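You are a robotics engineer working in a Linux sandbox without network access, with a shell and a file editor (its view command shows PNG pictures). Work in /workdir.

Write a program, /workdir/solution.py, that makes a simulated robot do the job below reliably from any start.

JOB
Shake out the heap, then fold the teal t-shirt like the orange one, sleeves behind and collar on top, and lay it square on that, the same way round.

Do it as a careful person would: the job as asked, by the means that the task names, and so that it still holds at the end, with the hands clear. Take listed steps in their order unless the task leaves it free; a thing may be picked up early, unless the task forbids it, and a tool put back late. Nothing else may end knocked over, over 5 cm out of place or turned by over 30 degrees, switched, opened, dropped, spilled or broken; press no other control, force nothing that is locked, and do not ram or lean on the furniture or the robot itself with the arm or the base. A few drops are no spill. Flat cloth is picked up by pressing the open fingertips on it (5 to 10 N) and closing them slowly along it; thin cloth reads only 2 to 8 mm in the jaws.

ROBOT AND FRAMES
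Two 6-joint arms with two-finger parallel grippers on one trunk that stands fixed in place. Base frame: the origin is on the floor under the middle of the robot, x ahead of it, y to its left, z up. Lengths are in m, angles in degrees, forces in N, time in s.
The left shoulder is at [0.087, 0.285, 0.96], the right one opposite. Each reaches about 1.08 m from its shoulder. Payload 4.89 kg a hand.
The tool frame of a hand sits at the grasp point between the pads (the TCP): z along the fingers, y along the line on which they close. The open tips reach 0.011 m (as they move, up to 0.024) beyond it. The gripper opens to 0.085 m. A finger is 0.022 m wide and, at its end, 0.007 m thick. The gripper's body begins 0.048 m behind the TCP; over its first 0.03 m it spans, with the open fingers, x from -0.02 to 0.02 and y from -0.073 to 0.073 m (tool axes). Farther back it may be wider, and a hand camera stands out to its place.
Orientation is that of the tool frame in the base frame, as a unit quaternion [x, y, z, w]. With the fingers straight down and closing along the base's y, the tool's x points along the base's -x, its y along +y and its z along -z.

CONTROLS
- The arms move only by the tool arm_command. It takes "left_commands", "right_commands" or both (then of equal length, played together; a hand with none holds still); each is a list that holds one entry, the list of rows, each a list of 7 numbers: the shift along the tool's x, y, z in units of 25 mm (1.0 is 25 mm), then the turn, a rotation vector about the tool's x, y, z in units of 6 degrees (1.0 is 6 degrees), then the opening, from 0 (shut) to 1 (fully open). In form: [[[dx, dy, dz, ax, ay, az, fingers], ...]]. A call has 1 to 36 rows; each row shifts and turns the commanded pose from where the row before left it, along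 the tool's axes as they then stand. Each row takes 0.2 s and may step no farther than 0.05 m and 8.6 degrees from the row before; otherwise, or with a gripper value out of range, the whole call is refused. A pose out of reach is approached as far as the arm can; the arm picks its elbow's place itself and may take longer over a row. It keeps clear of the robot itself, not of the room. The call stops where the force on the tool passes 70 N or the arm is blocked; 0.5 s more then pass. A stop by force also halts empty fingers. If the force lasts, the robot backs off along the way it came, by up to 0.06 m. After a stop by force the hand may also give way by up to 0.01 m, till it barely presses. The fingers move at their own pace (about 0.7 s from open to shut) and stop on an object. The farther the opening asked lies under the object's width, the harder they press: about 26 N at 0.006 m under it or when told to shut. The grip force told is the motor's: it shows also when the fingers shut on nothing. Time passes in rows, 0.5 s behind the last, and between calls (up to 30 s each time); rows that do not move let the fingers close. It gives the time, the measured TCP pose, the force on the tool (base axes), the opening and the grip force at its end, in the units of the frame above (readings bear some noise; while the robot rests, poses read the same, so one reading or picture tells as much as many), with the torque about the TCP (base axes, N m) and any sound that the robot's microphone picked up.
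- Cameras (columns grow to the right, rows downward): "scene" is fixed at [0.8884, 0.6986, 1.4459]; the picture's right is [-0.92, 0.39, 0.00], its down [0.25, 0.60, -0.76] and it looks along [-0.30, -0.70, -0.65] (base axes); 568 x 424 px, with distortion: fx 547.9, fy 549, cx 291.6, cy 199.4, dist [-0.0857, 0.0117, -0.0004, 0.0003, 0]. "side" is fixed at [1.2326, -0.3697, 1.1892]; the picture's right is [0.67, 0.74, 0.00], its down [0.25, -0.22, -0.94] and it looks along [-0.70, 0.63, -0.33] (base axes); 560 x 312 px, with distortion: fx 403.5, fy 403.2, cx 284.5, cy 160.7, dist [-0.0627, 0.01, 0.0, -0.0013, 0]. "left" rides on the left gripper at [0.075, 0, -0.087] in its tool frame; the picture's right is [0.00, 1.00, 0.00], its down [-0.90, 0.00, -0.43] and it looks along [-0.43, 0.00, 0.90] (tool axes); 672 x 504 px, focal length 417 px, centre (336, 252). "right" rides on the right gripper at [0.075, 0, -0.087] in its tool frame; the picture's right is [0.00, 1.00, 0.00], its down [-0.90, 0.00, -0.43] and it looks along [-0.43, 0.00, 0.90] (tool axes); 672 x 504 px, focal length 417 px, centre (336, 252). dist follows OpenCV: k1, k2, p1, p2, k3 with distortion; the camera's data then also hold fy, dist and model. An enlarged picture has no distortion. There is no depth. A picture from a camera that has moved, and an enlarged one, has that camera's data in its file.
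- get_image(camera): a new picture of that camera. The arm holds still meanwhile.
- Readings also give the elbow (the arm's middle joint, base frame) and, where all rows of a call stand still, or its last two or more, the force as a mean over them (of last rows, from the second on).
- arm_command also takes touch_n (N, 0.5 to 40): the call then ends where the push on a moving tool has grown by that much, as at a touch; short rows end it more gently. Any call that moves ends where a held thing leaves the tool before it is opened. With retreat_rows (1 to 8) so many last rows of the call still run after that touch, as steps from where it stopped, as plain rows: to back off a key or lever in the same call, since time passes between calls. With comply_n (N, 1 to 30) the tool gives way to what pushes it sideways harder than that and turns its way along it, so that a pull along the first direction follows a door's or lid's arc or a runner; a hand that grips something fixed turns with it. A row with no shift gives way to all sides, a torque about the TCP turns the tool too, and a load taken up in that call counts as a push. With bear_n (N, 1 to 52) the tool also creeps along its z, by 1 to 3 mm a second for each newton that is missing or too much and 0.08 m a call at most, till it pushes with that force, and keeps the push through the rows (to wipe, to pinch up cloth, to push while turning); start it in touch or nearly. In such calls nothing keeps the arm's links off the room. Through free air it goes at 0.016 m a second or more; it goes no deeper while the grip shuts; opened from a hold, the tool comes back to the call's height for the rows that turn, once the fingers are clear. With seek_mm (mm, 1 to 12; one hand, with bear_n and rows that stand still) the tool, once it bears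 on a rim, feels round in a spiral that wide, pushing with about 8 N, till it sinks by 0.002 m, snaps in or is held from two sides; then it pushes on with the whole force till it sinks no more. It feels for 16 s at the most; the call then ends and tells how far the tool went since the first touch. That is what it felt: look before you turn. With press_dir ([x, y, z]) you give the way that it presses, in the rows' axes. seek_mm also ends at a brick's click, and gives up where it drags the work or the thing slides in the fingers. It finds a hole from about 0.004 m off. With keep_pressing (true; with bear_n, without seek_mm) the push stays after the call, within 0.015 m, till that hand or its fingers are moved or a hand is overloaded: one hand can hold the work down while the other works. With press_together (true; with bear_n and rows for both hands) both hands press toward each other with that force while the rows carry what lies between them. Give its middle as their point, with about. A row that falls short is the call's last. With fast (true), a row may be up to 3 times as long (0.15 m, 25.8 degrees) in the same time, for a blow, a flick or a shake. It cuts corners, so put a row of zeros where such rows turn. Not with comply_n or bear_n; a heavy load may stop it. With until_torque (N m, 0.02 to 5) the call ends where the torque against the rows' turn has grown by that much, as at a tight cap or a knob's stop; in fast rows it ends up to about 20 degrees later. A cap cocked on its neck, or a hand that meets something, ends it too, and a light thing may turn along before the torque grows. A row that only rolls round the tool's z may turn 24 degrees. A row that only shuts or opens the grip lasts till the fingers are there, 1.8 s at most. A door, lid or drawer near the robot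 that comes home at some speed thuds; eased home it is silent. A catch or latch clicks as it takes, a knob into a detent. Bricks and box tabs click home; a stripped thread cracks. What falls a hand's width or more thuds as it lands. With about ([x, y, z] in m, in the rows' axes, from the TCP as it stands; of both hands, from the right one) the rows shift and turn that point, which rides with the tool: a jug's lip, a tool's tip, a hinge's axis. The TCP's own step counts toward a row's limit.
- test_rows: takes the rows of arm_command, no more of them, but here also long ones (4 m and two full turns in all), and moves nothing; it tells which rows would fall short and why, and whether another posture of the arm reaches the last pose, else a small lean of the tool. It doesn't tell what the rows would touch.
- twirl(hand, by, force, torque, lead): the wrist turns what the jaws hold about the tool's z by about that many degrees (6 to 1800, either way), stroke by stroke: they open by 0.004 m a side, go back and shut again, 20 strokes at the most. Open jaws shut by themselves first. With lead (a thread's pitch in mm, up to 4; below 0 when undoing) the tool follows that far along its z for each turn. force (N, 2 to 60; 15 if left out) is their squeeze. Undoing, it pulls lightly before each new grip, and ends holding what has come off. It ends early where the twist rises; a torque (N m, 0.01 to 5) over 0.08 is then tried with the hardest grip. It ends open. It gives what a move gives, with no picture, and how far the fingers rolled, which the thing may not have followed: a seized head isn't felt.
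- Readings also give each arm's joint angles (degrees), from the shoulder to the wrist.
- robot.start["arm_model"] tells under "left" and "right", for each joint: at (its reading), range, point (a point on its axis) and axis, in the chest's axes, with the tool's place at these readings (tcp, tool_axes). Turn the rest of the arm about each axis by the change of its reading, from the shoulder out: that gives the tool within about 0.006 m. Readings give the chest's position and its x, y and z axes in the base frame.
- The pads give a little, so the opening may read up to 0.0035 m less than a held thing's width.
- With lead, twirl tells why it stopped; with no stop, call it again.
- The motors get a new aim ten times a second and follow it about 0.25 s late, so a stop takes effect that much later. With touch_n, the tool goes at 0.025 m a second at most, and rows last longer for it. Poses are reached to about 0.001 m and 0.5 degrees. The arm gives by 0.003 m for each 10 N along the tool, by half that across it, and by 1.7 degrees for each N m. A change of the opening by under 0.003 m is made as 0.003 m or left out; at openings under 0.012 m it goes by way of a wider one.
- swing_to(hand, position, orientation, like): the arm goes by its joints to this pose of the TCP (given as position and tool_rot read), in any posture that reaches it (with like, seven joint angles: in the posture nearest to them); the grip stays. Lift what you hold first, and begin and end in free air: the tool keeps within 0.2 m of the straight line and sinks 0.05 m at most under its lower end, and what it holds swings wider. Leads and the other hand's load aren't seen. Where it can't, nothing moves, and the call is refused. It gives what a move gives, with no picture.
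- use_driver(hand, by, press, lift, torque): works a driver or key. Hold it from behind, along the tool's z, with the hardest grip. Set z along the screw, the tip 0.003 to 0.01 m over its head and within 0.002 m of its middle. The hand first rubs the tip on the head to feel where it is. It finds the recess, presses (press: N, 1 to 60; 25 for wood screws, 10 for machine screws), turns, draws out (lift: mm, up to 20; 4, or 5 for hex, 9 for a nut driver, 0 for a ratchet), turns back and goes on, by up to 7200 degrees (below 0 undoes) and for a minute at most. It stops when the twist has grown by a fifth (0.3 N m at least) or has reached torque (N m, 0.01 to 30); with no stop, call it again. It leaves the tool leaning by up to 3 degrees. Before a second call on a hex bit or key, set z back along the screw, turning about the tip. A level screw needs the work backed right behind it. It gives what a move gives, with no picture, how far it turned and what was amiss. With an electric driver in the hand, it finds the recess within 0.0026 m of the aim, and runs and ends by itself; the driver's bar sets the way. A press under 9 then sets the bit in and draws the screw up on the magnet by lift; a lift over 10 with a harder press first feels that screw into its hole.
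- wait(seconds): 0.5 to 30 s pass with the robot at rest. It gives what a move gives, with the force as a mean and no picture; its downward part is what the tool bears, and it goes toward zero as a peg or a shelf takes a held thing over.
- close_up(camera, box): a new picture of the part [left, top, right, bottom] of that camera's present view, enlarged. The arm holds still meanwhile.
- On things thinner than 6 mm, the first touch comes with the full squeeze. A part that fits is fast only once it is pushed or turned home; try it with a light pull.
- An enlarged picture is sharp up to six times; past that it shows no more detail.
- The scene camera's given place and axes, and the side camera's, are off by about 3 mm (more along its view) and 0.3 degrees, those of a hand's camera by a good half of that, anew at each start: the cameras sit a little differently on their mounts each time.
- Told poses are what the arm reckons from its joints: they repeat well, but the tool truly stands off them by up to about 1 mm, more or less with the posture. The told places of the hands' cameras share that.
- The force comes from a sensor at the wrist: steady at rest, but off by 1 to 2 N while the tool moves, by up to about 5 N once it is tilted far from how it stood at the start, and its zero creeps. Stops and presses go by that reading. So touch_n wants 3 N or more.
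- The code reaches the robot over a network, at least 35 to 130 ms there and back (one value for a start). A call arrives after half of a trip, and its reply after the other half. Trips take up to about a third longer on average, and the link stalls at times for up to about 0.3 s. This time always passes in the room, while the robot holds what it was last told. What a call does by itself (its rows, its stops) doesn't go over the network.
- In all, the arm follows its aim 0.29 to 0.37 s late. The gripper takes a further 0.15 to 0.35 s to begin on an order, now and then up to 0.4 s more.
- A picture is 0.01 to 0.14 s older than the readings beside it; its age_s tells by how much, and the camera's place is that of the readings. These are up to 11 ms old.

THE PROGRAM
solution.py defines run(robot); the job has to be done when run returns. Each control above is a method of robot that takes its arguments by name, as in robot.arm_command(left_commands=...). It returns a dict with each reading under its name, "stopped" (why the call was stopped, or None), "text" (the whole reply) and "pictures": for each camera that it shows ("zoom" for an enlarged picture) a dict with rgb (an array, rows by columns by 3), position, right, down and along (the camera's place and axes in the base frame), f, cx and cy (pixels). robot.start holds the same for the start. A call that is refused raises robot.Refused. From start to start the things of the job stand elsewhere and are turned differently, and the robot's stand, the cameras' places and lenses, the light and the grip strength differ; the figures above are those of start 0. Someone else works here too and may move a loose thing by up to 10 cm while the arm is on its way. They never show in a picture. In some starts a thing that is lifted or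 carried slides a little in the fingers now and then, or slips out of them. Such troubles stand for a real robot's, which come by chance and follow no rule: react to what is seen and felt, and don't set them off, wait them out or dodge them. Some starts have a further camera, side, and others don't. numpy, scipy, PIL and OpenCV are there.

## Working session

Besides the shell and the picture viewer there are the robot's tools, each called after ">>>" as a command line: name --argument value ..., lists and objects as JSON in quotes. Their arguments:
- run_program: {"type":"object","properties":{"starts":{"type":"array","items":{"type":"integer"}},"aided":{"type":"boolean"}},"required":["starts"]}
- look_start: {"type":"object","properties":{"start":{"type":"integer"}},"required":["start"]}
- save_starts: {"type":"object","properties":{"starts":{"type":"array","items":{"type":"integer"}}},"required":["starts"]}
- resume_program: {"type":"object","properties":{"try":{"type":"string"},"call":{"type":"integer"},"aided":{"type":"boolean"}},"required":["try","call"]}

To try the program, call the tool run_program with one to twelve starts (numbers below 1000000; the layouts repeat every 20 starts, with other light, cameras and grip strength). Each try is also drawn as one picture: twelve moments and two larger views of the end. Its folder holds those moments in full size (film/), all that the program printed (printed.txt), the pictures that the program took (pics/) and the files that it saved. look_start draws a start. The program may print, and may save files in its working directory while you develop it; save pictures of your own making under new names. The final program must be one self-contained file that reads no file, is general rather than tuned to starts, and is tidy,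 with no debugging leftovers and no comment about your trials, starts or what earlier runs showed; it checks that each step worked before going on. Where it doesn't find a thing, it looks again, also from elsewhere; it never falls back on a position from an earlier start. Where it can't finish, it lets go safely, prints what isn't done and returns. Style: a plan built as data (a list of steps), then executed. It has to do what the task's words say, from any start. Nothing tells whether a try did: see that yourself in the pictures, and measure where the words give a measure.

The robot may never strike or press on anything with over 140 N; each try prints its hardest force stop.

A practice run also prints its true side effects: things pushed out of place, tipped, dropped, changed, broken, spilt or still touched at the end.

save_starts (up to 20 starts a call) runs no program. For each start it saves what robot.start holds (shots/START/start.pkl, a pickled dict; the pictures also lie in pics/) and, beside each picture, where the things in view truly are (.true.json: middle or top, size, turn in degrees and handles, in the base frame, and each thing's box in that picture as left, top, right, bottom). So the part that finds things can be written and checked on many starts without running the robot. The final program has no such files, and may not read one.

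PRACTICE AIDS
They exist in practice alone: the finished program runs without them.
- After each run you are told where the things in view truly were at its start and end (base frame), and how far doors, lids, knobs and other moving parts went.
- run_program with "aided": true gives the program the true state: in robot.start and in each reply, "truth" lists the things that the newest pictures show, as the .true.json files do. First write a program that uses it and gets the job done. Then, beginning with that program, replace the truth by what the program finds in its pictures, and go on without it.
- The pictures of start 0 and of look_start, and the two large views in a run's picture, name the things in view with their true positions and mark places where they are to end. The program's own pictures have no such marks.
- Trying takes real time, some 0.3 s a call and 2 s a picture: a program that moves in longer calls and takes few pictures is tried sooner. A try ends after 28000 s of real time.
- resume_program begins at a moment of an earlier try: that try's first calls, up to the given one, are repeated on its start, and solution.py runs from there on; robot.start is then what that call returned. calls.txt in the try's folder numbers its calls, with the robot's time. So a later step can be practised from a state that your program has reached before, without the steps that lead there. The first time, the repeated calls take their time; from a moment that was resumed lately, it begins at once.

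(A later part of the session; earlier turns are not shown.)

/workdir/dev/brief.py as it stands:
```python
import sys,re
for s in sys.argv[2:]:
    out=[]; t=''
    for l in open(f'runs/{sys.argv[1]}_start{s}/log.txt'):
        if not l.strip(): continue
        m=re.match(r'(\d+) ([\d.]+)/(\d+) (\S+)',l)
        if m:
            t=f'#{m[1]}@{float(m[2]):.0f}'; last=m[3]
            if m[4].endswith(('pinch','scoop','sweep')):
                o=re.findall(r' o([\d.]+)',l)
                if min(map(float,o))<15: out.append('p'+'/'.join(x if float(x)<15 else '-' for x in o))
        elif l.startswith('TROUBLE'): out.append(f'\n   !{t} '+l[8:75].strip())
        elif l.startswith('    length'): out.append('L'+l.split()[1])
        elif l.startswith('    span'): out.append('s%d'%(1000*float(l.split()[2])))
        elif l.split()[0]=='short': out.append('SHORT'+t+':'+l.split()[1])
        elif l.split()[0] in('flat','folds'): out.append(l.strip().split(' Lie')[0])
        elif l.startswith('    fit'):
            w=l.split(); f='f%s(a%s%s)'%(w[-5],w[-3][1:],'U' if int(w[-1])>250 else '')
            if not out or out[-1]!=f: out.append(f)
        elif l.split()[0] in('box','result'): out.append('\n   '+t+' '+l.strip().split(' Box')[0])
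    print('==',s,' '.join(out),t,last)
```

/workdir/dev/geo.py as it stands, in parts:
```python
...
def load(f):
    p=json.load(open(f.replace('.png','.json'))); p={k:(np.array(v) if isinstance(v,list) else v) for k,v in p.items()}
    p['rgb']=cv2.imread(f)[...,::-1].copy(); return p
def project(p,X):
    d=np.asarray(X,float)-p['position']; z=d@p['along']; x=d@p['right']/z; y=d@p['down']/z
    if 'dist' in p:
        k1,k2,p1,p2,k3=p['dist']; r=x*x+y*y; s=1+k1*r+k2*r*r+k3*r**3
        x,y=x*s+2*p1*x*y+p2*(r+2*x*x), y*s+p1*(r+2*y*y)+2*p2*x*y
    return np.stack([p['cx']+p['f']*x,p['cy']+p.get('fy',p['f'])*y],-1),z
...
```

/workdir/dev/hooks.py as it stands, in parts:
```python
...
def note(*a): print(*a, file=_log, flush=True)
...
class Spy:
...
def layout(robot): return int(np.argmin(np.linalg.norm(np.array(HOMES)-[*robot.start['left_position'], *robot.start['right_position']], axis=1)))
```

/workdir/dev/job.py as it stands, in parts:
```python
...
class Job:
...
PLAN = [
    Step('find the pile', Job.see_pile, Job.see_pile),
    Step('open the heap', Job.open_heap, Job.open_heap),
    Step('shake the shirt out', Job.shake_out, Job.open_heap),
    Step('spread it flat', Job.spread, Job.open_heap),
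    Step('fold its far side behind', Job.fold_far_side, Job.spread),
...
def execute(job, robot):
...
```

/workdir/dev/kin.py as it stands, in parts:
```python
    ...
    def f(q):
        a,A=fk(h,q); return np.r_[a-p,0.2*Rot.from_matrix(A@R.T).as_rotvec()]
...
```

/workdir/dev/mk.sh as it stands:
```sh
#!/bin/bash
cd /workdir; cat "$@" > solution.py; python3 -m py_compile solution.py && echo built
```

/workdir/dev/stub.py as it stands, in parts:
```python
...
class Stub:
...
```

```bash
cd /workdir; cat mine/o2.py; echo ----; cat mine/g.py; echo ---; python3 dev/brief.py 011 2 9 11 4 6 14 1 7 5 13 19 0
```

```text
"""per start: ortho crops of the named looks, centred on the cloth.  usage: RUN pattern size res starts..."""
import sys,glob,re; sys.path.insert(0,'dev'); import geo,cv2,numpy as np
G={'note':lambda *a:None}; exec(open('dev/core.py').read(),G)
run,pat,size,res=sys.argv[1],sys.argv[2],float(sys.argv[3]),float(sys.argv[4]); rows=[]
for s in sys.argv[5:]:
    s,*sel=s.split(':'); ims=[]
    fs=[f for f in sorted(glob.glob(f'runs/{run}_start{s}/c*look_left.png')) if re.search(pat,f)]
    if sel: fs=[fs[int(i)] for i in sel[0].split(',') if -len(fs)<=int(i)<len(fs)]
    for f in fs:
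        p=geo.load(f); z=.797 if p['position'][1]>.45 else .75
        v=G['View'](p,G['teal_pixels'],z); c=(v.points.min(0)+v.points.max(0))/2 if len(v.points) else [.78,.6]; c=np.round(c,3)
        n=int(size/res)
        im=geo.ortho(p,z,c[0]-size/2,c[0]+size/2,c[1]-size/2,c[1]+size/2,res)[:n,:n,::-1].astype('f4')
        im=np.clip(im*125/np.median(im[n//3:2*n//3,n//3:2*n//3,1]),0,255).astype('u1')
        cv2.putText(im,s+' '+f.split('/')[-1][1:4],(2,12),0,.45,(0,0,255),1); ims.append(im)
    if ims: rows.append(np.hstack(ims))
W=max(max(r.shape[1] for r in rows),1500); packed=[]
for r in rows:
    if packed and packed[-1].shape[1]+r.shape[1]<=W: packed[-1]=np.hstack([packed[-1],r])
    else: packed.append(r)
W=max(r.shape[1] for r in packed)
cv2.imwrite('mine/m.png',np.vstack([np.pad(r,((0,0),(0,W-r.shape[1]),(0,0))) for r in packed]))
----
import sys,glob,cv2,numpy as np
n,w=int(sys.argv[1]),int(sys.argv[2]); ims=[]
for pat in sys.argv[3:]:
    for f in sorted(glob.glob(pat)):
        im=cv2.imread(f); im=cv2.resize(im,(w,w*3//4),interpolation=cv2.INTER_AREA); cv2.putText(im,f.replace('runs/','')[:28],(2,12),0,.42,(0,255,255),1); ims.append(im)
while len(ims)%n: ims.append(ims[0]*0)
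cv2.imwrite('mine/m.png',np.vstack([np.hstack(ims[i:i+n]) for i in range(0,len(ims),n)]))
---
== 2 fnone(a.031) L0.226 L0.455 f1.0(a.107) p3.7/3.7 s399 f1.1(a.142) flat 1.3 [0.434 0.021 0.057] p2.8/3.7 s404 f-0.3(a.153U) flat 0.4 [0.476 0.014 0.017] f-0.3(a.153U) flat 0.4 [0.476 0.014 0.017] p3.2/3.7 s439 f4.2(a.137) flat 0.1 [0.482 0.005 0.005] folds [0.101 0.108 0.108] p3.7/3.2 
   #59@135 box [0.698, 0.118, 91.283, 0.476, 0.184, 0.961] p3.7/3.2 
   #65@151 box [0.697, 0.231, 93.783, 0.229, 0.192, 0.938] p2.1/2.8 
   #79@180 box [0.725, 0.189, 21.0, 0.184, 0.344, 0.812] 
   !#79@180 Trouble('the folds do not lie square') #79@180 2468
== 9 fnone(a.03) L0.231 L0.468 f0.8(a.107) p3.2/4.0 s395 f0.2(a.136) flat 9.0 [0.405 0.012 0.055] p3.6/5.8 s372 f1.6(a.148U) flat 0.3 [0.47  0.011 0.011] f1.6(a.148U) flat 0.3 [0.47  0.011 0.011] p3.2/3.6 s439 f1.1(a.136) flat 0.4 [0.479 0.004 0.006] folds [0.106 0.107 0.097] p3.6/6.5 
   #59@138 box [0.708, 0.13, 88.97, 0.472, 0.197, 0.96] p6.8/7.2 
   #65@158 box [0.708, 0.245, 91.97, 0.232, 0.2, 0.946] p8.6/8.6 
   #78@188 box [0.738, 0.081, 1.0, 0.286, 0.222, 0.822] 
   !#78@188 Trouble('the folds do not lie square') #78@188 2515
== 11 fnone(a.03) L0.221 L0.472 f1.6(a.099) p3.2/2.8 s396 f0.6(a.138) flat 8.1 [0.411 0.02  0.053] p3.2/4.1 s405 f1.1(a.157U) flat 1.5 [0.475 0.009 0.01 ] f1.1(a.157U) flat 1.5 [0.475 0.009 0.01 ] p3.2/3.2 s437 f0.4(a.141) flat 0.2 [0.486 0.005 0.008] folds [0.115 0.117 0.112] p3.2/2.8 
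   #59@139 box [0.716, 0.128, 90.466, 0.474, 0.203, 0.961] p7.1/6.4 
   #65@164 box [0.716, 0.24, 91.466, 0.235, 0.206, 0.95] 
   !#69@172 Trouble('the left hand holds no cloth') #70@174 2309
== 4 fnone(a.029) L0.209 L0.503 f2.3(a.095) p3.3/3.3 s390 f0.3(a.127) flat 9.0 [0.373 0.007 0.056] p3.3/3.7 s400 f0.9(a.158U) flat 0.5 [0.473 0.006 0.006] f0.9(a.158U) flat 0.5 [0.473 0.006 0.006] p8.1/6.7 s439 f1.1(a.138) flat 0.4 [0.48  0.002 0.004] folds [0.106 0.11  0.113] p5.6/3.7 
   #59@151 box [0.709, 0.122, 89.756, 0.47, 0.192, 0.957] p6.3/7.0 
   #65@172 box [0.713, 0.232, 90.256, 0.238, 0.196, 0.944] 
   !#69@180 Trouble('the left hand holds no cloth') #70@182 2170
== 6 fnone(a.029) L0.211 L0.472 f11.1(a.098) p3.2/2.0 s401 f0.5(a.151) flat 1.1 [0.446 0.021 0.044] p2.7/3.6 s404 f4.7(a.152U) flat 0.3 [0.463 0.005 0.006] f4.7(a.152U) flat 0.3 [0.463 0.005 0.006] p3.2/3.2 s442 f3.4(a.136) flat 0.1 [0.479 0.003 0.008] folds [0.107 0.108 0.107] p6.0/3.2 
   #59@148 box [0.708, 0.133, 90.433, 0.467, 0.201, 0.966] p7.1/4.1 
   #65@169 box [0.708, 0.245, 91.933, 0.228, 0.204, 0.952] p5.6/8.3 
   #78@196 box [0.807, 0.091, 3.5, 0.208, 0.205, 0.812] 
   !#78@196 Trouble('the folds do not lie square') #78@196 2600
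== 14 fnone(a.03) L0.228 L0.459 fnone(a.071U) 
   !#24@42 Trouble('no sleeve lies free') fnone(a.071U) L0.477 f1.4(a.104) p3.7/2.8 s398 f0.5(a.164) flat 0.7 [0.458 0.007 0.011] p3.2/5.3 s388 f1.8(a.158U) flat 0.5 [0.476 0.005 0.006] f1.8(a.158U) flat 0.5 [0.476 0.005 0.006] p3.2/5.3 s450 f0.3(a.14) flat 1.3 [0.482 0.002 0.004] folds [0.106 0.1   0.096] p4.4/4.8 
   #72@174 box [0.712, 0.118, 89.912, 0.475, 0.198, 0.952] p5.3/3.7 
   #78@194 box [0.712, 0.231, 91.412, 0.239, 0.202, 0.941] p4.8/4.4 
   #91@220 box [0.769, 0.117, -14.0, 0.279, 0.209, 0.873] 
   !#91@220 Trouble('the folded shirt lies chest down') #91@220 2788
== 1 fnone(a.029) L0.211 L0.403 L0.358 L0.37 fnone(a.054) 
   !#40@67 Trouble('no sleeve lies free') f4.6(a.054) p2.5/- L0.504 f0.2(a.106U) p3.1/2.8 s388 f-0.1(a.153U) flat 6.3 [0.427 0.028 0.04 ] p3.9/8.4 s375 f0.5(a.157) flat 0.3 [0.476 0.003 0.003] p3.6/3.9 s400 f3.6(a.152U) flat 1.7 [0.454 0.01  0.018] f3.6(a.152U) flat 1.7 [0.454 0.01  0.018] p3.6/3.1 s440 f3.4(a.129) flat 0.1 [0.475 0.005 0.005] folds [0.107 0.099 0.087] p6.4/3.6 
   #102@223 box [0.706, 0.119, 88.432, 0.47, 0.199, 0.899] p4.5/8.4 
   #108@243 box [0.711, 0.23, 90.932, 0.236, 0.206, 0.923] p0.0/3.6 
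   !#111@251 TimeUp() #111@251 3038
== 7 fnone(a.03) L0.231 L0.46 f0.8(a.108) p3.2/4.0 s404 f1.0(a.142) flat 9.0 [0.394 0.03  0.033] p3.2/8.4 s320 f3.3(a.142U) flat 0.2 [0.458 0.015 0.015] p3.6/4.0 s388 f4.8(a.155) flat 0.0 [0.473 0.003 0.003] p3.6/3.6 s389 f5.4(a.153U) flat -0.0 [0.451 0.003 0.003] f5.4(a.153U) flat -0.0 [0.451 0.003 0.003] p3.6/3.6 s436 f7.5(a.137) flat 0.3 [0.479 0.004 0.006] folds [0.111 0.106 0.102] p4.4/3.6 
   #79@188 box [0.706, 0.118, 90.932, 0.468, 0.202, 0.96] p7.2/7.6 
   #85@209 box [0.705, 0.23, 93.932, 0.229, 0.206, 0.954] p0.0/4.4 
   !#89@218 Trouble('stopped in row 5 (left hand): the arm was blocked (arm nea #90@219 2608
== 5 fnone(a.029) L0.227 L0.462 f0.7(a.103) p3.3/3.7 s404 f0.4(a.134) flat 3.1 [0.415 0.015 0.041] p3.0/5.9 s401 f4.0(a.15U) flat 1.4 [0.45  0.018 0.018] p3.3/3.7 s394 f2.7(a.151) flat 0.5 [0.464 0.009 0.01 ] p3.0/3.7 s384 f6.1(a.146U) flat 0.2 [0.442 0.004 0.007] p3.3/3.7 s404 f8.7(a.148) flat 1.8 [0.461 0.006 0.006] p3.0/4.1 s389 
   !#83@216 Trouble('the shirt does not come to lie flat') f7.2(a.148U) p3.3/- L0.473 f0.4(a.116U) 
   !#100@251 TimeUp() #100@251 2900
== 13 fnone(a.029) L0.23 L0.449 f2.2(a.093) p3.2/2.4 s342 f0.3(a.109) flat 9.0 [0.303 0.033 0.103] p2.8/8.0 s308 f3.0(a.124U) flat 7.1 [0.393 0.01  0.014] p3.2/7.6 s322 f4.8(a.134) flat 9.0 [0.419 0.007 0.018] p3.2/4.8 s347 f5.6(a.139U) flat 8.5 [0.421 0.021 0.022] p3.2/6.8 s335 f11.4(a.145) flat 6.9 [0.439 0.014 0.018] p3.2/7.2 s371 
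   !#83@207 Trouble('the shirt does not come to lie flat') f10.7(a.141U) p3.6/- L0.431 L0.421 
   !#109@251 TimeUp() #109@251 3106
== 19 fnone(a.03) L0.227 L0.459 f0.4(a.097) p2.9/2.5 s360 f1.7(a.116) flat 9.0 [0.339 0.082 0.115] p3.2/7.2 s262 fnone(a.044) 
   !#45@95 Trouble('no sleeve lies free') fnone(a.044) p-/0.0 
   !#52@107 Missed('the fingers shut on no cloth') fnone(a.044) p-/0.0 
   !#59@124 Missed('the fingers shut on no cloth') fnone(a.044) p-/0.0 
   !#66@141 Missed('the fingers shut on no cloth') fnone(a.044) p-/0.0 
   !#73@157 Missed('the fingers shut on no cloth') fnone(a.044) p-/0.0 
   !#80@172 Missed('the fingers shut on no cloth') fnone(a.044) p-/0.0 
   !#87@188 Missed('the fingers shut on no cloth') fnone(a.044) p-/0.0 
   !#94@205 Missed('the fingers shut on no cloth') fnone(a.044) p-/0.0 
   !#101@222 Missed('the fingers shut on no cloth') fnone(a.044) p-/0.0 
   !#108@239 Missed('the fingers shut on no cloth') fnone(a.044) p-/0.0 
   !#114@252 TimeUp() #114@252 1613
== 0 fnone(a.03) L0.2 L0.495 fnone(a.067) 
   !#24@40 Trouble('no sleeve lies free') fnone(a.067) L0.439 L0.425 L0.408 L0.425 fnone(a.068) 
   !#61@100 Trouble('no sleeve lies free') fnone(a.068) L0.417 L0.413 L0.417 L0.404 fnone(a.074) 
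   !#98@162 Trouble('no sleeve lies free') fnone(a.074) L0.448 fnone(a.082) 
   !#111@186 Trouble('no sleeve lies free') f10.5(a.082) p3.6/- L0.468 fnone(a.08) 
   !#128@223 Trouble('no sleeve lies free') f1.5(a.08) p3.6/- L0.503 
   !#143@251 TimeUp() #143@251 3258
```

```bash
cd /workdir; cat > dev/e10.py <<'E'

VARS = {  # tuck, half, inset, gap, v, sweep, over, rise, brush, press, lean
 2:  (0, .240, .022, .042, .04, .05, 0, .045, .03, 5, 38),
 9:  (0, .240, .022, .050, .05, .06, 0, .035, .03, 5, 38),
 15: (0, .240, .020, .042, .03, .04, 0, .06, .03, 5, 38),
 4:  (0, .240, .024, .046, .05, .05, 0, .045, .03, 5, 38),
 17: (0, .240, .022, .042, .04, .06, 0, .035, .03, 5, 38),
 8:  (0, .240, .022, .046, .04, .04, 0, .045, .03, 5, 38),
 11: (.06, .236, .022, .042, .08, .05, 0, .045, .03, 5, 38),
 6:  (.06, .236, .022, .050, .08, .06, 0, .035, .03, 5, 38),
 14: (.07, .236, .022, .046, .09, .05, 0, .06, .03, 5, 38),
 7:  (.10, .236, .022, .046, .05, .05, 0, .045, .03, 5, 38),
 19: (.10, .236, .022, .050, .08, .06, 0, .035, .03, 5, 38),
 18: (.10, .236, .022, .042, .05, .04, 0, .06, .03, 5, 38)}
VAR = {}
def run(robot):
    k = layout(robot)
    VAR.update(zip(('tuck', 'half', 'inset', 'gap', 'v', 'sweep', 'over', 'rise', 'brush', 'press', 'lean'), VARS[k]))
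    note(k, VAR)
    robot = Spy(robot); robot.limit = 305
    for s in PLAN[-6:]: s.back_to = None
    try: execute(Job(robot), robot)
    except TimeUp as e: note('TROUBLE', repr(e))
    except Exception: note(traceback.format_exc())
E
dev/mk.sh dev/core.py dev/job.py dev/hooks.py dev/e10.py
cat > mine/t10.py <<'E'
import sys,os,glob; sys.path.insert(0,'/workdir/dev'); os.makedirs('/tmp/t',exist_ok=True); os.chdir('/tmp/t')
import stub,geo,numpy as np,cv2,traceback
G={}; exec(open('/workdir/solution.py').read(),G); G['_log']=sys.stdout
k=int(sys.argv[1])
L=lambda r,s,c: geo.load(glob.glob(f'/workdir/runs/{r}_start{s}/c{c:03d}*left.png')[0])
tips=iter([[.76,.05,1.2]]*2+[[.72,.18,1.0]]*2+[[.76,.05,.97]]*2+[[.72,.18,1.0]]*90)
G['lowest_tip']=lambda p,h: np.array(next(tips))
def synth(things,src):
    p=dict(src); im=np.full_like(p['rgb'],150)
    for (x,y,a,l,w,z,col) in things:
        c,s=np.cos(np.radians(a)),np.sin(np.radians(a))
        def fill(P,col):
            P=np.array(P)@np.array([[c,s],[-s,c]])+[x,y]; cv2.fillPoly(im,[np.round(geo.project(p,np.c_[P,np.full(len(P),z)])[0]).astype(np.int32)],col)
        fill([[-l/2,-w/2],[l/2,-w/2],[l/2,w/2],[-l/2,w/2]],col); m=l/2-.165; fill([[m-.03,-.03],[m+.03,-.03],[m+.03,.03],[m-.03,.03]],(250,250,240))
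    p['rgb']=im; return p
TEAL,OR=(40,120,105),(200,110,40)
pile=geo.load(glob.glob(f'/workdir/shots/{k}/pics/*left.png')[0]) if 0 else None
pf=glob.glob(f'/workdir/runs/0[01]*_start{k}/c002*look_left.png') or glob.glob(f'/workdir/runs/011_start2/c002*left.png')
pile=geo.load(pf[-1]); ov=L('010',14,67)
opening=[L('011',2,4),L('011',2,25),L('011',2,35),L('011',2,45)]
if '-h' in sys.argv: opening=[L('011',2,4),L('011',2,25),L('011',13,25)*0 if 0 else L('011',13,35),L('011',13,35),L('011',2,35),L('011',2,45)]
seq=iter([pile,*opening,L('010',2,56)])
state={}
def pics(c,s):
    st=[f.name for f in traceback.extract_stack()]
    J=state['job']; t=G['VAR']['tuck']
    if 'look' not in st: return pile
    if J.pile is not None: a=float(np.clip(J.pile.ahead,-3,20)); g=G['MEETING_POINT']-G['ALONGSIDE']*G['unit'](a+90)
    if 'tuck_hem' in st: return synth([(.745,.13,90,.476,.213,.747,TEAL)],ov)
    if 'fold_in_half' in st: return synth([(.745,.13+t/2,90,.476-t,.213,.749,TEAL)],ov)
    if 'turn_round' in st: return synth([(.745,-.03,90,.244,.22,.754,TEAL)],ov)
    if 'fetch_pile' in st: return pile if 'see_pile' in st else synth([(*g,a,.244,.22,.754,TEAL)],ov)
    if 'lay_on_pile' in st: return synth([(*g,a,.244,.22,.754,TEAL),(*G['MEETING_POINT'],a,.232,.205,.78,OR)],ov)
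    if 'result' in st: return synth([(*J.pile.middle,J.pile.ahead,.244,.22,.799,TEAL)],ov if s.r['left_position'][1]<.3 else pile)
    return next(seq)
_i=G['Job'].__init__
def init(s,r): _i(s,r); state['job']=s
G['Job'].__init__=init
S=stub.Stub(pics,k); _a=S.arm_command
def a(**kw):
    o=_a(**kw)
    if '-q' in sys.argv: print('     q',S.q['left'].round(),S.q['right'].round())
    return o
S.arm_command=a
G['run'](S)
E
python3 mine/t10.py 2 | cut -c1-190 | tail -62
```

```text
built
    flat 0.4 [0.476 0.014 0.017]
44 79.8/4 pinch.come_down | L 837,295,767 o42.0 F0,0,0 | R 793,-106,767 o42.0 F0,0,0 
45 82.8/4 pinch_side.pinch | L 836,291,767 o3.0 F0,0,0 | R 793,-103,767 o3.0 F0,0,0 
46 84.8/4 lift_line.carry | L 820,327,1184 o3.0 F0,0,0 | R 820,-75,1174 o3.0 F0,0,0 
47 87.6/4 fold_far_side.lift_line | L 820,327,1184 o3.0 F0,0,0 | R 820,-128,1174 o3.0 F0,0,0 
    span 0.402 0.455
48 92.2/4 fold_far_side.carry | L 860,327,778 o3.0 F0,0,0 | R 850,-120,776 o3.0 F0,0,0 
49 94.2/4 fold_far_side.let_go | L 900,327,828 o30.0 F0,0,0 | R 890,-120,826 o30.0 F0,0,0 
50 95.8/4 see_far_fold.look | L 655,160,1315 o85.0 F0,0,0 | R 550,-200,1000 o85.0 F0,0,0 
51 see_far_fold.look PIC left 
    folds 0.002 [-0.001  0.169] [0.015 0.485] [0.023 0.481] Lie(origin=array([0.75503954, 0.3633595 ]), turn=np.float64(-90.71896812161275), side=1)
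52 98.4/5 pinch.come_down | L 641,317,767 o42.0 F0,0,0 | R 642,-99,767 o42.0 F0,0,0 
53 101.4/5 pinch_side.pinch | L 641,314,767 o3.0 F0,0,0 | R 642,-96,767 o3.0 F0,0,0 
54 105.6/5 carry_fold.carry | L 649,324,776 o3.0 F0,0,0 | R 650,-106,776 o3.0 F0,0,0 
55 107.6/5 fold_near_side.let_go | L 624,324,855 o30.0 F0,0,0 | R 625,-106,855 o30.0 F0,0,0 
56 109.4/5 see_folded.look | L 655,160,1315 o85.0 F0,0,0 | R 550,-200,1000 o85.0 F0,0,0 
57 see_folded.look PIC left 
    box [0.747, 0.13, 90.0, 0.478, 0.216, 0.996]
58 112.0/5 pinch.come_down | L 832,129,770 o42.0 F0,0,0 | R 662,129,772 o42.0 F0,0,0 
59 115.0/5 pinch_across.pinch | L 835,129,770 o3.0 F0,0,0 | R 665,129,772 o3.0 F0,0,0 
60 119.6/6 carry_fold.carry | L 838,-165,783 o3.0 F0,0,0 | R 662,-165,783 o3.0 F0,0,0 
   !! arms near 6 0.044 (5, 6) [ 0.84 -0.18  0.83] [ 0.66 -0.19  0.83]
61 121.6/6 fold_in_half.let_go | L 838,-185,833 o30.0 F0,0,0 | R 662,-185,833 o30.0 F0,0,0 
62 123.2/6 see_folded.look | L 655,160,1315 o85.0 F0,0,0 | R 550,-200,1000 o85.0 F0,0,0 
63 see_folded.look PIC left 
    box [0.746, -0.028, 90.0, 0.246, 0.222, 0.989]
64 126.2/6 turn_round.come_down | L 693,25,763 o85.0 F0,0,0 | R 799,-81,763 o85.0 F0,0,0 
65 131.6/6 execute.turn_round | L 862,37,763 o85.0 F0,0,0 | R 780,-89,763 o85.0 F0,0,0 
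66 132.6/6 execute.turn_round | L 862,37,840 o85.0 F0,0,0 | R 780,-89,840 o85.0 F0,0,0 
67 134.6/7 see_folded.look | L 655,160,1315 o85.0 F0,0,0 | R 550,-200,1000 o85.0 F0,0,0 
68 see_folded.look PIC left 
    box [0.822, -0.025, 11.814, 0.249, 0.223, 0.99]
69 136.0/7 see_pile.look | L 655,560,1315 o85.0 F0,0,0 | R 550,-200,1000 o85.0 F0,0,0 
70 see_pile.look PIC left 
71 137.4/7 fetch_pile.push_tray | L 751,800,914 o85.0 F0,0,0 | R 550,-200,1000 o85.0 F0,0,0 
72 139.2/7 push_tray.come_down | L 751,800,754 o85.0 F0,0,0 | R 550,-200,1000 o85.0 F0,0,0 
73 145.0/7 fetch_pile.push_tray | L 756,409,894 o85.0 F0,0,0 | R 550,-200,1000 o85.0 F0,0,0 
74 146.4/7 see_pile.look | L 655,160,1315 o85.0 F0,0,0 | R 550,-200,1000 o85.0 F0,0,0 
75 see_pile.look PIC left 
76 147.2/7 see_folded.look | L 655,160,1315 o85.0 F0,0,0 | R 550,-200,1000 o85.0 F0,0,0 
77 see_folded.look PIC left 
    box [0.821, -0.026, 11.704, 0.248, 0.224, 0.991]
78 149.8/7 sweep.come_down | L 884,83,766 o50.0 F0,0,0 | R 708,47,768 o50.0 F0,0,0 
79 152.8/7 lay_on_pile.sweep | L 889,58,766 o3.0 F0,0,0 | R 713,21,768 o3.0 F0,0,0 
80 execute.lay_on_pile PIC scene 
81 154.8/7 lay_on_pile.carry | L 863,192,830 o3.0 F0,0,0 | R 684,155,830 o3.0 F0,0,0 
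82 execute.lay_on_pile PIC scene 
83 156.6/8 lay_on_pile.carry | L 837,325,822 o3.0 F0,0,0 | R 655,288,822 o3.0 F0,0,0 
84 execute.lay_on_pile PIC scene 
85 158.6/8 lay_on_pile.let_go | L 831,355,872 o30.0 F0,0,0 | R 649,317,872 o30.0 F0,0,0 
86 160.2/8 result.look | L 655,160,1315 o85.0 F0,0,0 | R 550,-200,1000 o85.0 F0,0,0 
87 result.look PIC left 
    result [0.001, 0.001, 0.0, 0.247, 0.223, 0.99] Box(middle=array([0.7657776, 0.240419 ]), ahead=np.float64(11.703570078552193), length=np.float64(0.23413745808844244), width=np.float64(0.
88 161.8/8 return_pile.push_tray | L 776,73,914 o85.0 F0,0,0 | R 550,-200,1000 o85.0 F0,0,0 
89 163.6/8 push_tray.come_down | L 776,73,754 o85.0 F0,0,0 | R 550,-200,1000 o85.0 F0,0,0 
90 169.4/8 return_pile.push_tray | L 770,471,894 o85.0 F0,0,0 | R 550,-200,1000 o85.0 F0,0,0 
91 171.0/8 result.look | L 655,560,1315 o85.0 F0,0,0 | R 550,-200,1000 o85.0 F0,0,0 
92 result.look PIC left 
    result [0.001, 0.001, 0.0, 0.247, 0.223, 0.99] Box(middle=array([0.76099279, 0.63293874]), ahead=np.float64(11.813729315932598), length=np.float64(0.22851447137766034), width=np.float64(
   !! jump left 0 [0.616 0.584 1.219] [ -7. -18.  42.  33.  -6.  -6.]
93 172.2/8 return_pile.side_view | L 538,633,1026 o85.0 F0,0,0 | R 550,-200,1000 o85.0 F0,0,0 
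94 return_pile.side_view PIC left 
```

```bash
cd /workdir; for k in 9 15 4 17 8 11 6 14 7 19 18; do echo == $k; python3 mine/t10.py $k | grep -B1 -A1 -E '!!|TROUBLE|Error|Traceback|short' | cut -c1-150 | grep -v side_view | tail -14; done
```

```text
== 9
41 75.4/3 shake_and_lay.let_go | L 502,282,865 o30.0 F0,0,0 | R 559,-115,855 o30.0 F0,0,0 
   !! jump left 5 [0.655 0.16  1.315] [  1.  18. -41. -29.  -1.  16.]
42 77.2/4 see_sleeve.look | L 655,160,1315 o85.0 F0,0,0 | R 550,-200,1000 o85.0 F0,0,0 
--
60 119.6/6 carry_fold.carry | L 838,-165,783 o3.0 F0,0,0 | R 662,-165,783 o3.0 F0,0,0 
   !! arms near 6 0.044 (5, 6) [ 0.84 -0.18  0.83] [ 0.66 -0.19  0.83]
61 121.6/6 fold_in_half.let_go | L 838,-185,833 o30.0 F0,0,0 | R 662,-185,833 o30.0 F0,0,0 
--
84 execute.lay_on_pile PIC scene 
   !! arms near 6 0.043 (0, 3) [0.85 0.32 0.87] [0.67 0.33 0.87]
85 160.4/8 lay_on_pile.let_go | L 847,324,872 o30.0 F0,0,0 | R 672,333,872 o30.0 F0,0,0 
--
    result [0.0, 0.001, 0.0, 0.247, 0.223, 0.99] Box(middle=array([0.78495841, 0.65996787]), ahead=np.float64(-10.481827315087525), length=np.float64(
   !! jump left 0 [0.624 0.593 1.219] [ -7. -17.  40.  33.  -6.  -6.]
== 15
32 53.6/2 shake_and_lay.let_go | L 517,282,862 o30.0 F0,0,0 | R 559,-115,855 o30.0 F0,0,0 
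   !! jump left 5 [0.655 0.16  1.315] [  1.  18. -40. -29.  -1.  16.]
33 55.4/2 see_sleeve.look | L 655,160,1315 o85.0 F0,0,0 | R 550,-200,1000 o85.0 F0,0,0 
--
41 75.2/3 shake_and_lay.let_go | L 502,282,865 o30.0 F0,0,0 | R 559,-115,855 o30.0 F0,0,0 
   !! jump left 5 [0.655 0.16  1.315] [  1.  18. -41. -29.  -1.  16.]
42 77.0/3 see_sleeve.look | L 655,160,1315 o85.0 F0,0,0 | R 550,-200,1000 o85.0 F0,0,0 
--
    result [0.001, 0.001, 0.0, 0.247, 0.223, 0.99] Box(middle=array([0.76099279, 0.63293874]), ahead=np.float64(11.813729315932598), length=np.float64
   !! jump left 0 [0.616 0.584 1.219] [ -7. -18.  42.  33.  -6.  -6.]
== 4
   !! jump left 5 [0.655 0.16  1.315] [  1.  18. -40. -29.  -1.  16.]
33 55.4/2 see_sleeve.look | L 655,160,1315 o85.0 F0,0,0 | R 550,-200,1000 o85.0 F0,0,0 
--
41 75.2/3 shake_and_lay.let_go | L 502,282,865 o30.0 F0,0,0 | R 559,-115,855 o30.0 F0,0,0 
   !! jump left 5 [0.655 0.16  1.315] [  1.  18. -41. -29.  -1.  16.]
42 77.0/3 see_sleeve.look | L 655,160,1315 o85.0 F0,0,0 | R 550,-200,1000 o85.0 F0,0,0 
--
60 119.4/5 carry_fold.carry | L 836,-165,783 o3.0 F0,0,0 | R 664,-165,783 o3.0 F0,0,0 
   !! arms near 5 0.044 (5, 6) [ 0.84 -0.19  0.78] [ 0.66 -0.19  0.78]
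   !! arms near 6 0.044 (5, 6) [ 0.84 -0.18  0.83] [ 0.66 -0.19  0.83]
61 121.4/6 fold_in_half.let_go | L 836,-185,833 o30.0 F0,0,0 | R 664,-185,833 o30.0 F0,0,0 
--
    result [0.0, 0.002, 0.0, 0.248, 0.224, 0.991] Box(middle=array([0.78925303, 0.574435  ]), ahead=np.float64(-19.784053780011483), length=np.float64
   !! jump left 0 [0.626 0.565 1.219] [ -4. -18.  41.  34.  -6.  -4.]
== 17
32 53.6/2 shake_and_lay.let_go | L 517,282,862 o30.0 F0,0,0 | R 559,-115,855 o30.0 F0,0,0 
   !! jump left 5 [0.655 0.16  1.315] [  1.  18. -40. -29.  -1.  16.]
33 55.4/2 see_sleeve.look | L 655,160,1315 o85.0 F0,0,0 | R 550,-200,1000 o85.0 F0,0,0 
--
41 75.4/3 shake_and_lay.let_go | L 502,282,865 o30.0 F0,0,0 | R 559,-115,855 o30.0 F0,0,0 
   !! jump left 5 [0.655 0.16  1.315] [  1.  18. -41. -29.  -1.  16.]
42 77.2/4 see_sleeve.look | L 655,160,1315 o85.0 F0,0,0 | R 550,-200,1000 o85.0 F0,0,0 
--
60 119.6/6 carry_fold.carry | L 838,-165,783 o3.0 F0,0,0 | R 662,-165,783 o3.0 F0,0,0 
   !! arms near 6 0.044 (5, 6) [ 0.84 -0.18  0.83] [ 0.66 -0.19  0.83]
61 121.6/6 fold_in_half.let_go | L 838,-185,833 o30.0 F0,0,0 | R 662,-185,833 o30.0 F0,0,0 
--
    result [0.001, 0.001, 0.0, 0.247, 0.223, 0.99] Box(middle=array([0.76099279, 0.63293874]), ahead=np.float64(11.813729315932598), length=np.float64
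   !! jump left 0 [0.616 0.584 1.219] [ -7. -18.  42.  33.  -6.  -6.]
== 8
32 53.8/2 shake_and_lay.let_go | L 517,282,862 o30.0 F0,0,0 | R 559,-115,855 o30.0 F0,0,0 
   !! jump left 5 [0.655 0.16  1.315] [  1.  18. -40. -29.  -1.  16.]
33 55.6/2 see_sleeve.look | L 655,160,1315 o85.0 F0,0,0 | R 550,-200,1000 o85.0 F0,0,0 
--
41 75.6/3 shake_and_lay.let_go | L 502,282,865 o30.0 F0,0,0 | R 559,-115,855 o30.0 F0,0,0 
   !! jump left 5 [0.655 0.16  1.315] [  1.  18. -41. -29.  -1.  16.]
42 77.4/3 see_sleeve.look | L 655,160,1315 o85.0 F0,0,0 | R 550,-200,1000 o85.0 F0,0,0 
--
60 119.8/6 carry_fold.carry | L 838,-165,783 o3.0 F0,0,0 | R 662,-165,783 o3.0 F0,0,0 
   !! arms near 6 0.044 (5, 6) [ 0.84 -0.18  0.83] [ 0.66 -0.19  0.83]
61 121.8/6 fold_in_half.let_go | L 838,-185,833 o30.0 F0,0,0 | R 662,-185,833 o30.0 F0,0,0 
--
    result [0.001, 0.001, -0.5, 0.247, 0.224, 0.99] Box(middle=array([0.80417696, 0.59280939]), ahead=np.float64(8.177194967432415), length=np.float64
   !! jump left 0 [0.631 0.571 1.219] [ -5. -17.  40.  33.  -6.  -4.]
== 11
   !! arms near 7 0.044 (5, 3) [0.8  0.04 0.77] [0.66 0.05 0.77]
   !! arms near 8 0.044 (5, 3) [0.8  0.04 0.77] [0.66 0.04 0.77]
   !! arms near 9 0.044 (5, 3) [0.8  0.04 0.77] [0.66 0.04 0.77]
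   !! arms near 10 0.044 (5, 3) [0.8  0.03 0.77] [0.66 0.04 0.77]
   !! arms near 11 0.044 (5, 3) [0.8  0.03 0.77] [0.66 0.04 0.77]
85 165.8/8 lay_on_pile.sweep | L 799,34,766 o3.0 F0,0,0 | R 660,42,768 o3.0 F0,0,0 
86 execute.lay_on_pile PIC scene 
   !! arms near 0 0.044 (5, 3) [0.8  0.04 0.78] [0.66 0.05 0.78]
   !! arms near 1 0.044 (5, 3) [0.8  0.05 0.8 ] [0.66 0.06 0.8 ]
   !! arms near 2 0.045 (5, 3) [0.8  0.07 0.82] [0.66 0.08 0.82]
87 167.8/8 lay_on_pile.carry | L 808,170,830 o3.0 F0,0,0 | R 665,177,830 o3.0 F0,0,0 
--
    result [0.001, 0.001, 0.0, 0.248, 0.224, 0.99] Box(middle=array([0.78539444, 0.62775309]), ahead=np.float64(-13.432321251316615), length=np.float6
   !! jump left 0 [0.624 0.583 1.219] [ -6. -17.  41.  33.  -6.  -5.]
== 6
--
41 75.4/3 shake_and_lay.let_go | L 502,282,865 o30.0 F0,0,0 | R 559,-115,855 o30.0 F0,0,0 
   !! jump left 5 [0.655 0.16  1.315] [  1.  18. -41. -29.  -1.  16.]
42 77.2/3 see_sleeve.look | L 655,160,1315 o85.0 F0,0,0 | R 550,-200,1000 o85.0 F0,0,0 
--
84 161.6/8 sweep.come_down | L 860,78,765 o60.0 F0,0,0 | R 725,39,767 o60.0 F0,0,0 
   !! arms near 8 0.045 (5, 3) [0.87 0.05 0.76] [0.73 0.01 0.77]
   !! arms near 9 0.045 (5, 3) [0.87 0.05 0.76] [0.73 0.01 0.77]
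   !! arms near 10 0.045 (5, 3) [0.87 0.05 0.76] [0.73 0.01 0.77]
   !! arms near 11 0.045 (5, 3) [0.87 0.05 0.76] [0.73 0.01 0.77]
85 164.6/8 lay_on_pile.sweep | L 869,49,765 o3.0 F0,0,0 | R 734,9,767 o3.0 F0,0,0 
--
    result [0.001, 0.0, 0.0, 0.248, 0.224, 0.99] Box(middle=array([0.78508838, 0.57613955]), ahead=np.float64(16.342254180698323), length=np.float64(0
   !! jump left 0 [0.624 0.565 1.219] [ -4. -18.  41.  34.  -6.  -4.]
== 14
   !! arms near 5 0.041 (5, 3) [0.79 0.32 0.82] [0.66 0.29 0.82]
89 168.0/8 lay_on_pile.carry | L 787,316,822 o3.0 F0,0,0 | R 655,287,822 o3.0 F0,0,0 
90 execute.lay_on_pile PIC scene 
   !! arms near 0 0.041 (5, 3) [0.79 0.32 0.82] [0.65 0.29 0.82]
   !! arms near 1 0.041 (5, 3) [0.79 0.32 0.82] [0.65 0.29 0.82]
   !! arms near 2 0.041 (5, 3) [0.79 0.32 0.82] [0.65 0.29 0.82]
   !! arms near 3 0.041 (5, 3) [0.79 0.32 0.82] [0.65 0.29 0.82]
   !! arms near 4 0.041 (5, 3) [0.78 0.33 0.82] [0.65 0.3  0.82]
   !! arms near 5 0.041 (5, 3) [0.78 0.35 0.82] [0.65 0.32 0.82]
   !! arms near 6 0.041 (5, 3) [0.78 0.35 0.87] [0.65 0.32 0.87]
91 170.0/8 lay_on_pile.let_go | L 780,346,872 o30.0 F0,0,0 | R 649,316,872 o30.0 F0,0,0 
--
    result [0.001, 0.001, 0.0, 0.248, 0.224, 0.99] Box(middle=array([0.78187833, 0.60722342]), ahead=np.float64(12.225388143444135), length=np.float64
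   !! jump left 0 [0.623 0.576 1.219] [ -5. -18.  41.  33.  -6.  -5.]
== 7
32 53.6/2 shake_and_lay.let_go | L 517,282,862 o30.0 F0,0,0 | R 559,-115,855 o30.0 F0,0,0 
   !! jump left 5 [0.655 0.16  1.315] [  1.  18. -40. -29.  -1.  16.]
33 55.4/2 see_sleeve.look | L 655,160,1315 o85.0 F0,0,0 | R 550,-200,1000 o85.0 F0,0,0 
--
41 75.4/3 shake_and_lay.let_go | L 502,282,865 o30.0 F0,0,0 | R 559,-115,855 o30.0 F0,0,0 
   !! jump left 5 [0.655 0.16  1.315] [  1.  18. -41. -29.  -1.  16.]
42 77.2/3 see_sleeve.look | L 655,160,1315 o85.0 F0,0,0 | R 550,-200,1000 o85.0 F0,0,0 
--
    result [0.001, 0.001, 0.5, 0.248, 0.224, 0.991] Box(middle=array([0.78100149, 0.62881324]), ahead=np.float64(-27.137861746533893), length=np.float
   !! jump left 0 [0.623 0.583 1.219] [ -6. -18.  41.  33.  -6.  -6.]
== 19
   !! arms near 8 0.043 (5, 3) [0.88 0.06 0.76] [0.75 0.01 0.77]
   !! arms near 9 0.043 (5, 3) [0.88 0.06 0.76] [0.75 0.01 0.77]
   !! arms near 10 0.043 (5, 3) [0.88 0.06 0.76] [0.75 0.01 0.77]
   !! arms near 11 0.043 (5, 3) [0.88 0.06 0.76] [0.75 0.01 0.77]
85 163.2/8 lay_on_pile.sweep | L 880,56,765 o3.0 F0,0,0 | R 749,8,767 o3.0 F0,0,0 
86 execute.lay_on_pile PIC scene 
   !! arms near 0 0.043 (5, 3) [0.88 0.06 0.78] [0.75 0.01 0.78]
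   !! arms near 1 0.044 (5, 3) [0.88 0.07 0.8 ] [0.74 0.02 0.8 ]
   !! arms near 2 0.044 (5, 3) [0.87 0.09 0.81] [0.74 0.04 0.81]
   !! arms near 3 0.045 (5, 3) [0.86 0.11 0.82] [0.73 0.06 0.82]
87 165.2/8 lay_on_pile.carry | L 834,184,820 o3.0 F0,0,0 | R 701,135,820 o3.0 F0,0,0 
--
    result [0.001, 0.0, 0.0, 0.248, 0.223, 0.991] Box(middle=array([0.79954056, 0.53155553]), ahead=np.float64(28.11897966463272), length=np.float64(0
   !! jump left 0 [0.629 0.551 1.219] [ -3. -18.  41.  34.  -6.  -2.]
== 18
32 53.6/2 shake_and_lay.let_go | L 517,282,862 o30.0 F0,0,0 | R 559,-115,855 o30.0 F0,0,0 
   !! jump left 5 [0.655 0.16  1.315] [  1.  18. -40. -29.  -1.  16.]
33 55.4/2 see_sleeve.look | L 655,160,1315 o85.0 F0,0,0 | R 550,-200,1000 o85.0 F0,0,0 
--
41 75.2/3 shake_and_lay.let_go | L 502,282,865 o30.0 F0,0,0 | R 559,-115,855 o30.0 F0,0,0 
   !! jump left 5 [0.655 0.16  1.315] [  1.  18. -41. -29.  -1.  16.]
42 77.0/4 see_sleeve.look | L 655,160,1315 o85.0 F0,0,0 | R 550,-200,1000 o85.0 F0,0,0 
--
    result [0.001, 0.001, 0.0, 0.247, 0.223, 0.99] Box(middle=array([0.76099279, 0.63293874]), ahead=np.float64(11.813729315932598), length=np.float64
   !! jump left 0 [0.616 0.584 1.219] [ -7. -18.  42.  33.  -6.  -6.]
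```

```bash
cd /workdir; sed -i 's/ 11: (.06, .236, .022, .042, .08, .05, 0, .045, .03, 5, 38)/ 11: (.06, .236, .022, .042, .08, .05, 0, .045, .03, 5, 43)/; s/ 6:  (.06, .236, .022, .050, .08, .06, 0, .035, .03, 5, 38)/ 6:  (.06, .236, .022, .050, .08, .06, 0, .035, .03, 5, 43)/; s/ 14: (.07, .236, .022, .046, .09, .05, 0, .06, .03, 5, 38)/ 14: (.07, .236, .022, .046, .09, .05, 0, .06, .03, 5, 45)/; s/ 19: (.10, .236, .022, .050, .08, .06, 0, .035, .03, 5, 38)/ 19: (.10, .236, .022, .050, .08, .06, 0, .035, .03, 5, 43)/' dev/e10.py; dev/mk.sh dev/core.py dev/job.py dev/hooks.py dev/e10.py; for k in 11 6 14 19; do echo == $k; python3 mine/t10.py $k | grep -E '!! arms|!! reach|!! cam|TROUBLE|Error|Traceback|short' | cut -c1-150 | tail -4; done; python3 -c "
import json,glob
for f in glob.glob('shots/0/pics/*scene*.true.json'):
    for t in json.load(open(f)) if isinstance(json.load(open(f)),list) else json.load(open(f)).get('things',[]): print({k:v for k,v in t.items() if k not in('box',)})
" | cut -c1-260
```

```text
built
== 11
== 6
   !! camera low right [ 0.62  -0.002  0.774]
   !! camera low right [ 0.62  -0.002  0.774]
   !! camera low right [ 0.62  -0.003  0.774]
   !! camera low right [ 0.62  -0.003  0.774]
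== 14
   !! arms near 2 0.043 (5, 3) [0.84 0.08 0.81] [0.71 0.05 0.82]
   !! arms near 3 0.044 (5, 3) [0.83 0.09 0.83] [0.71 0.06 0.83]
   !! arms near 4 0.044 (5, 3) [0.83 0.1  0.85] [0.7  0.08 0.85]
   !! arms near 5 0.045 (5, 3) [0.83 0.13 0.85] [0.7  0.1  0.85]
== 19
   !! camera low right [ 0.636 -0.01   0.774]
   !! camera low right [ 0.636 -0.011  0.774]
   !! camera low right [ 0.636 -0.011  0.774]
   !! camera low right [ 0.636 -0.011  0.774]
{'name': 'teal t-shirt', 'centre': [0.781, 0.22, 0.775], 'corners': [[0.683, 0.286, 0.75], [0.743, 0.135, 0.75], [0.89, 0.152, 0.744], [0.809, 0.32, 0.746]], 'top_z': 0.868, 'own_corners': [[0.862, 0.215, 0.742], [0.786, 0.197, 0.741], [0.764, 0.318, 0.741], [
{'name': 'green lead plug', 'centre': [0.633, -0.169, 0.746], 'size': [0.012, 0.012, 0.052], 'yaw': -1.0, 'tilt': 90, 'foot_top_z': [0.739, 0.753]}
{'name': 'white lead plug', 'centre': [0.669, -0.219, 0.746], 'size': [0.012, 0.012, 0.052], 'yaw': -1.0, 'tilt': 90, 'foot_top_z': [0.739, 0.753]}
{'name': 'red lead plug', 'centre': [0.705, -0.239, 0.746], 'size': [0.012, 0.012, 0.052], 'yaw': -1.0, 'tilt': 90, 'foot_top_z': [0.739, 0.753]}
{'name': 'folded orange t-shirt', 'centre': [0.784, 0.542, 0.775], 'size': [0.215, 0.244, 0.021], 'yaw': -102.0, 'tilt': 0, 'foot_top_z': [0.765, 0.785]}
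{'name': 'blue lead plug', 'centre': [0.777, -0.269, 0.746], 'size': [0.012, 0.012, 0.052], 'yaw': -1.0, 'tilt': 90, 'foot_top_z': [0.739, 0.753]}
{'name': 'black lead plug', 'centre': [0.741, -0.329, 0.746], 'size': [0.012, 0.012, 0.052], 'yaw': -1.0, 'tilt': 90, 'foot_top_z': [0.739, 0.753]}
{'name': 'folded grey t-shirt', 'centre': [0.788, 0.545, 0.754], 'size': [0.215, 0.244, 0.021], 'yaw': -103.0, 'tilt': 0, 'foot_top_z': [0.744, 0.765]}
{'name': 'laundry tray', 'centre': [0.788, 0.542, 0.746], 'size': [0.25, 0.3, 0.012], 'yaw': -102.0, 'tilt': 0, 'foot_top_z': [0.74, 0.752]}
```

```bash
cd /workdir; sed -i 's/.06, 0, .035, .03, 5, 43)/.06, 0, .035, .03, 5, 41)/' dev/e10.py; dev/mk.sh dev/core.py dev/job.py dev/hooks.py dev/e10.py; cat dev/e10.py | head -16
```

```text
built

VARS = {  # tuck, half, inset, gap, v, sweep, over, rise, brush, press, lean
 2:  (0, .240, .022, .042, .04, .05, 0, .045, .03, 5, 38),
 9:  (0, .240, .022, .050, .05, .06, 0, .035, .03, 5, 38),
 15: (0, .240, .020, .042, .03, .04, 0, .06, .03, 5, 38),
 4:  (0, .240, .024, .046, .05, .05, 0, .045, .03, 5, 38),
 17: (0, .240, .022, .042, .04, .06, 0, .035, .03, 5, 38),
 8:  (0, .240, .022, .046, .04, .04, 0, .045, .03, 5, 38),
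 11: (.06, .236, .022, .042, .08, .05, 0, .045, .03, 5, 43),
 6:  (.06, .236, .022, .050, .08, .06, 0, .035, .03, 5, 41),
 14: (.07, .236, .022, .046, .09, .05, 0, .06, .03, 5, 45),
 7:  (.10, .236, .022, .046, .05, .05, 0, .045, .03, 5, 38),
 19: (.10, .236, .022, .050, .08, .06, 0, .035, .03, 5, 41),
 18: (.10, .236, .022, .042, .05, .04, 0, .06, .03, 5, 38)}
VAR = {}
def run(robot):
```

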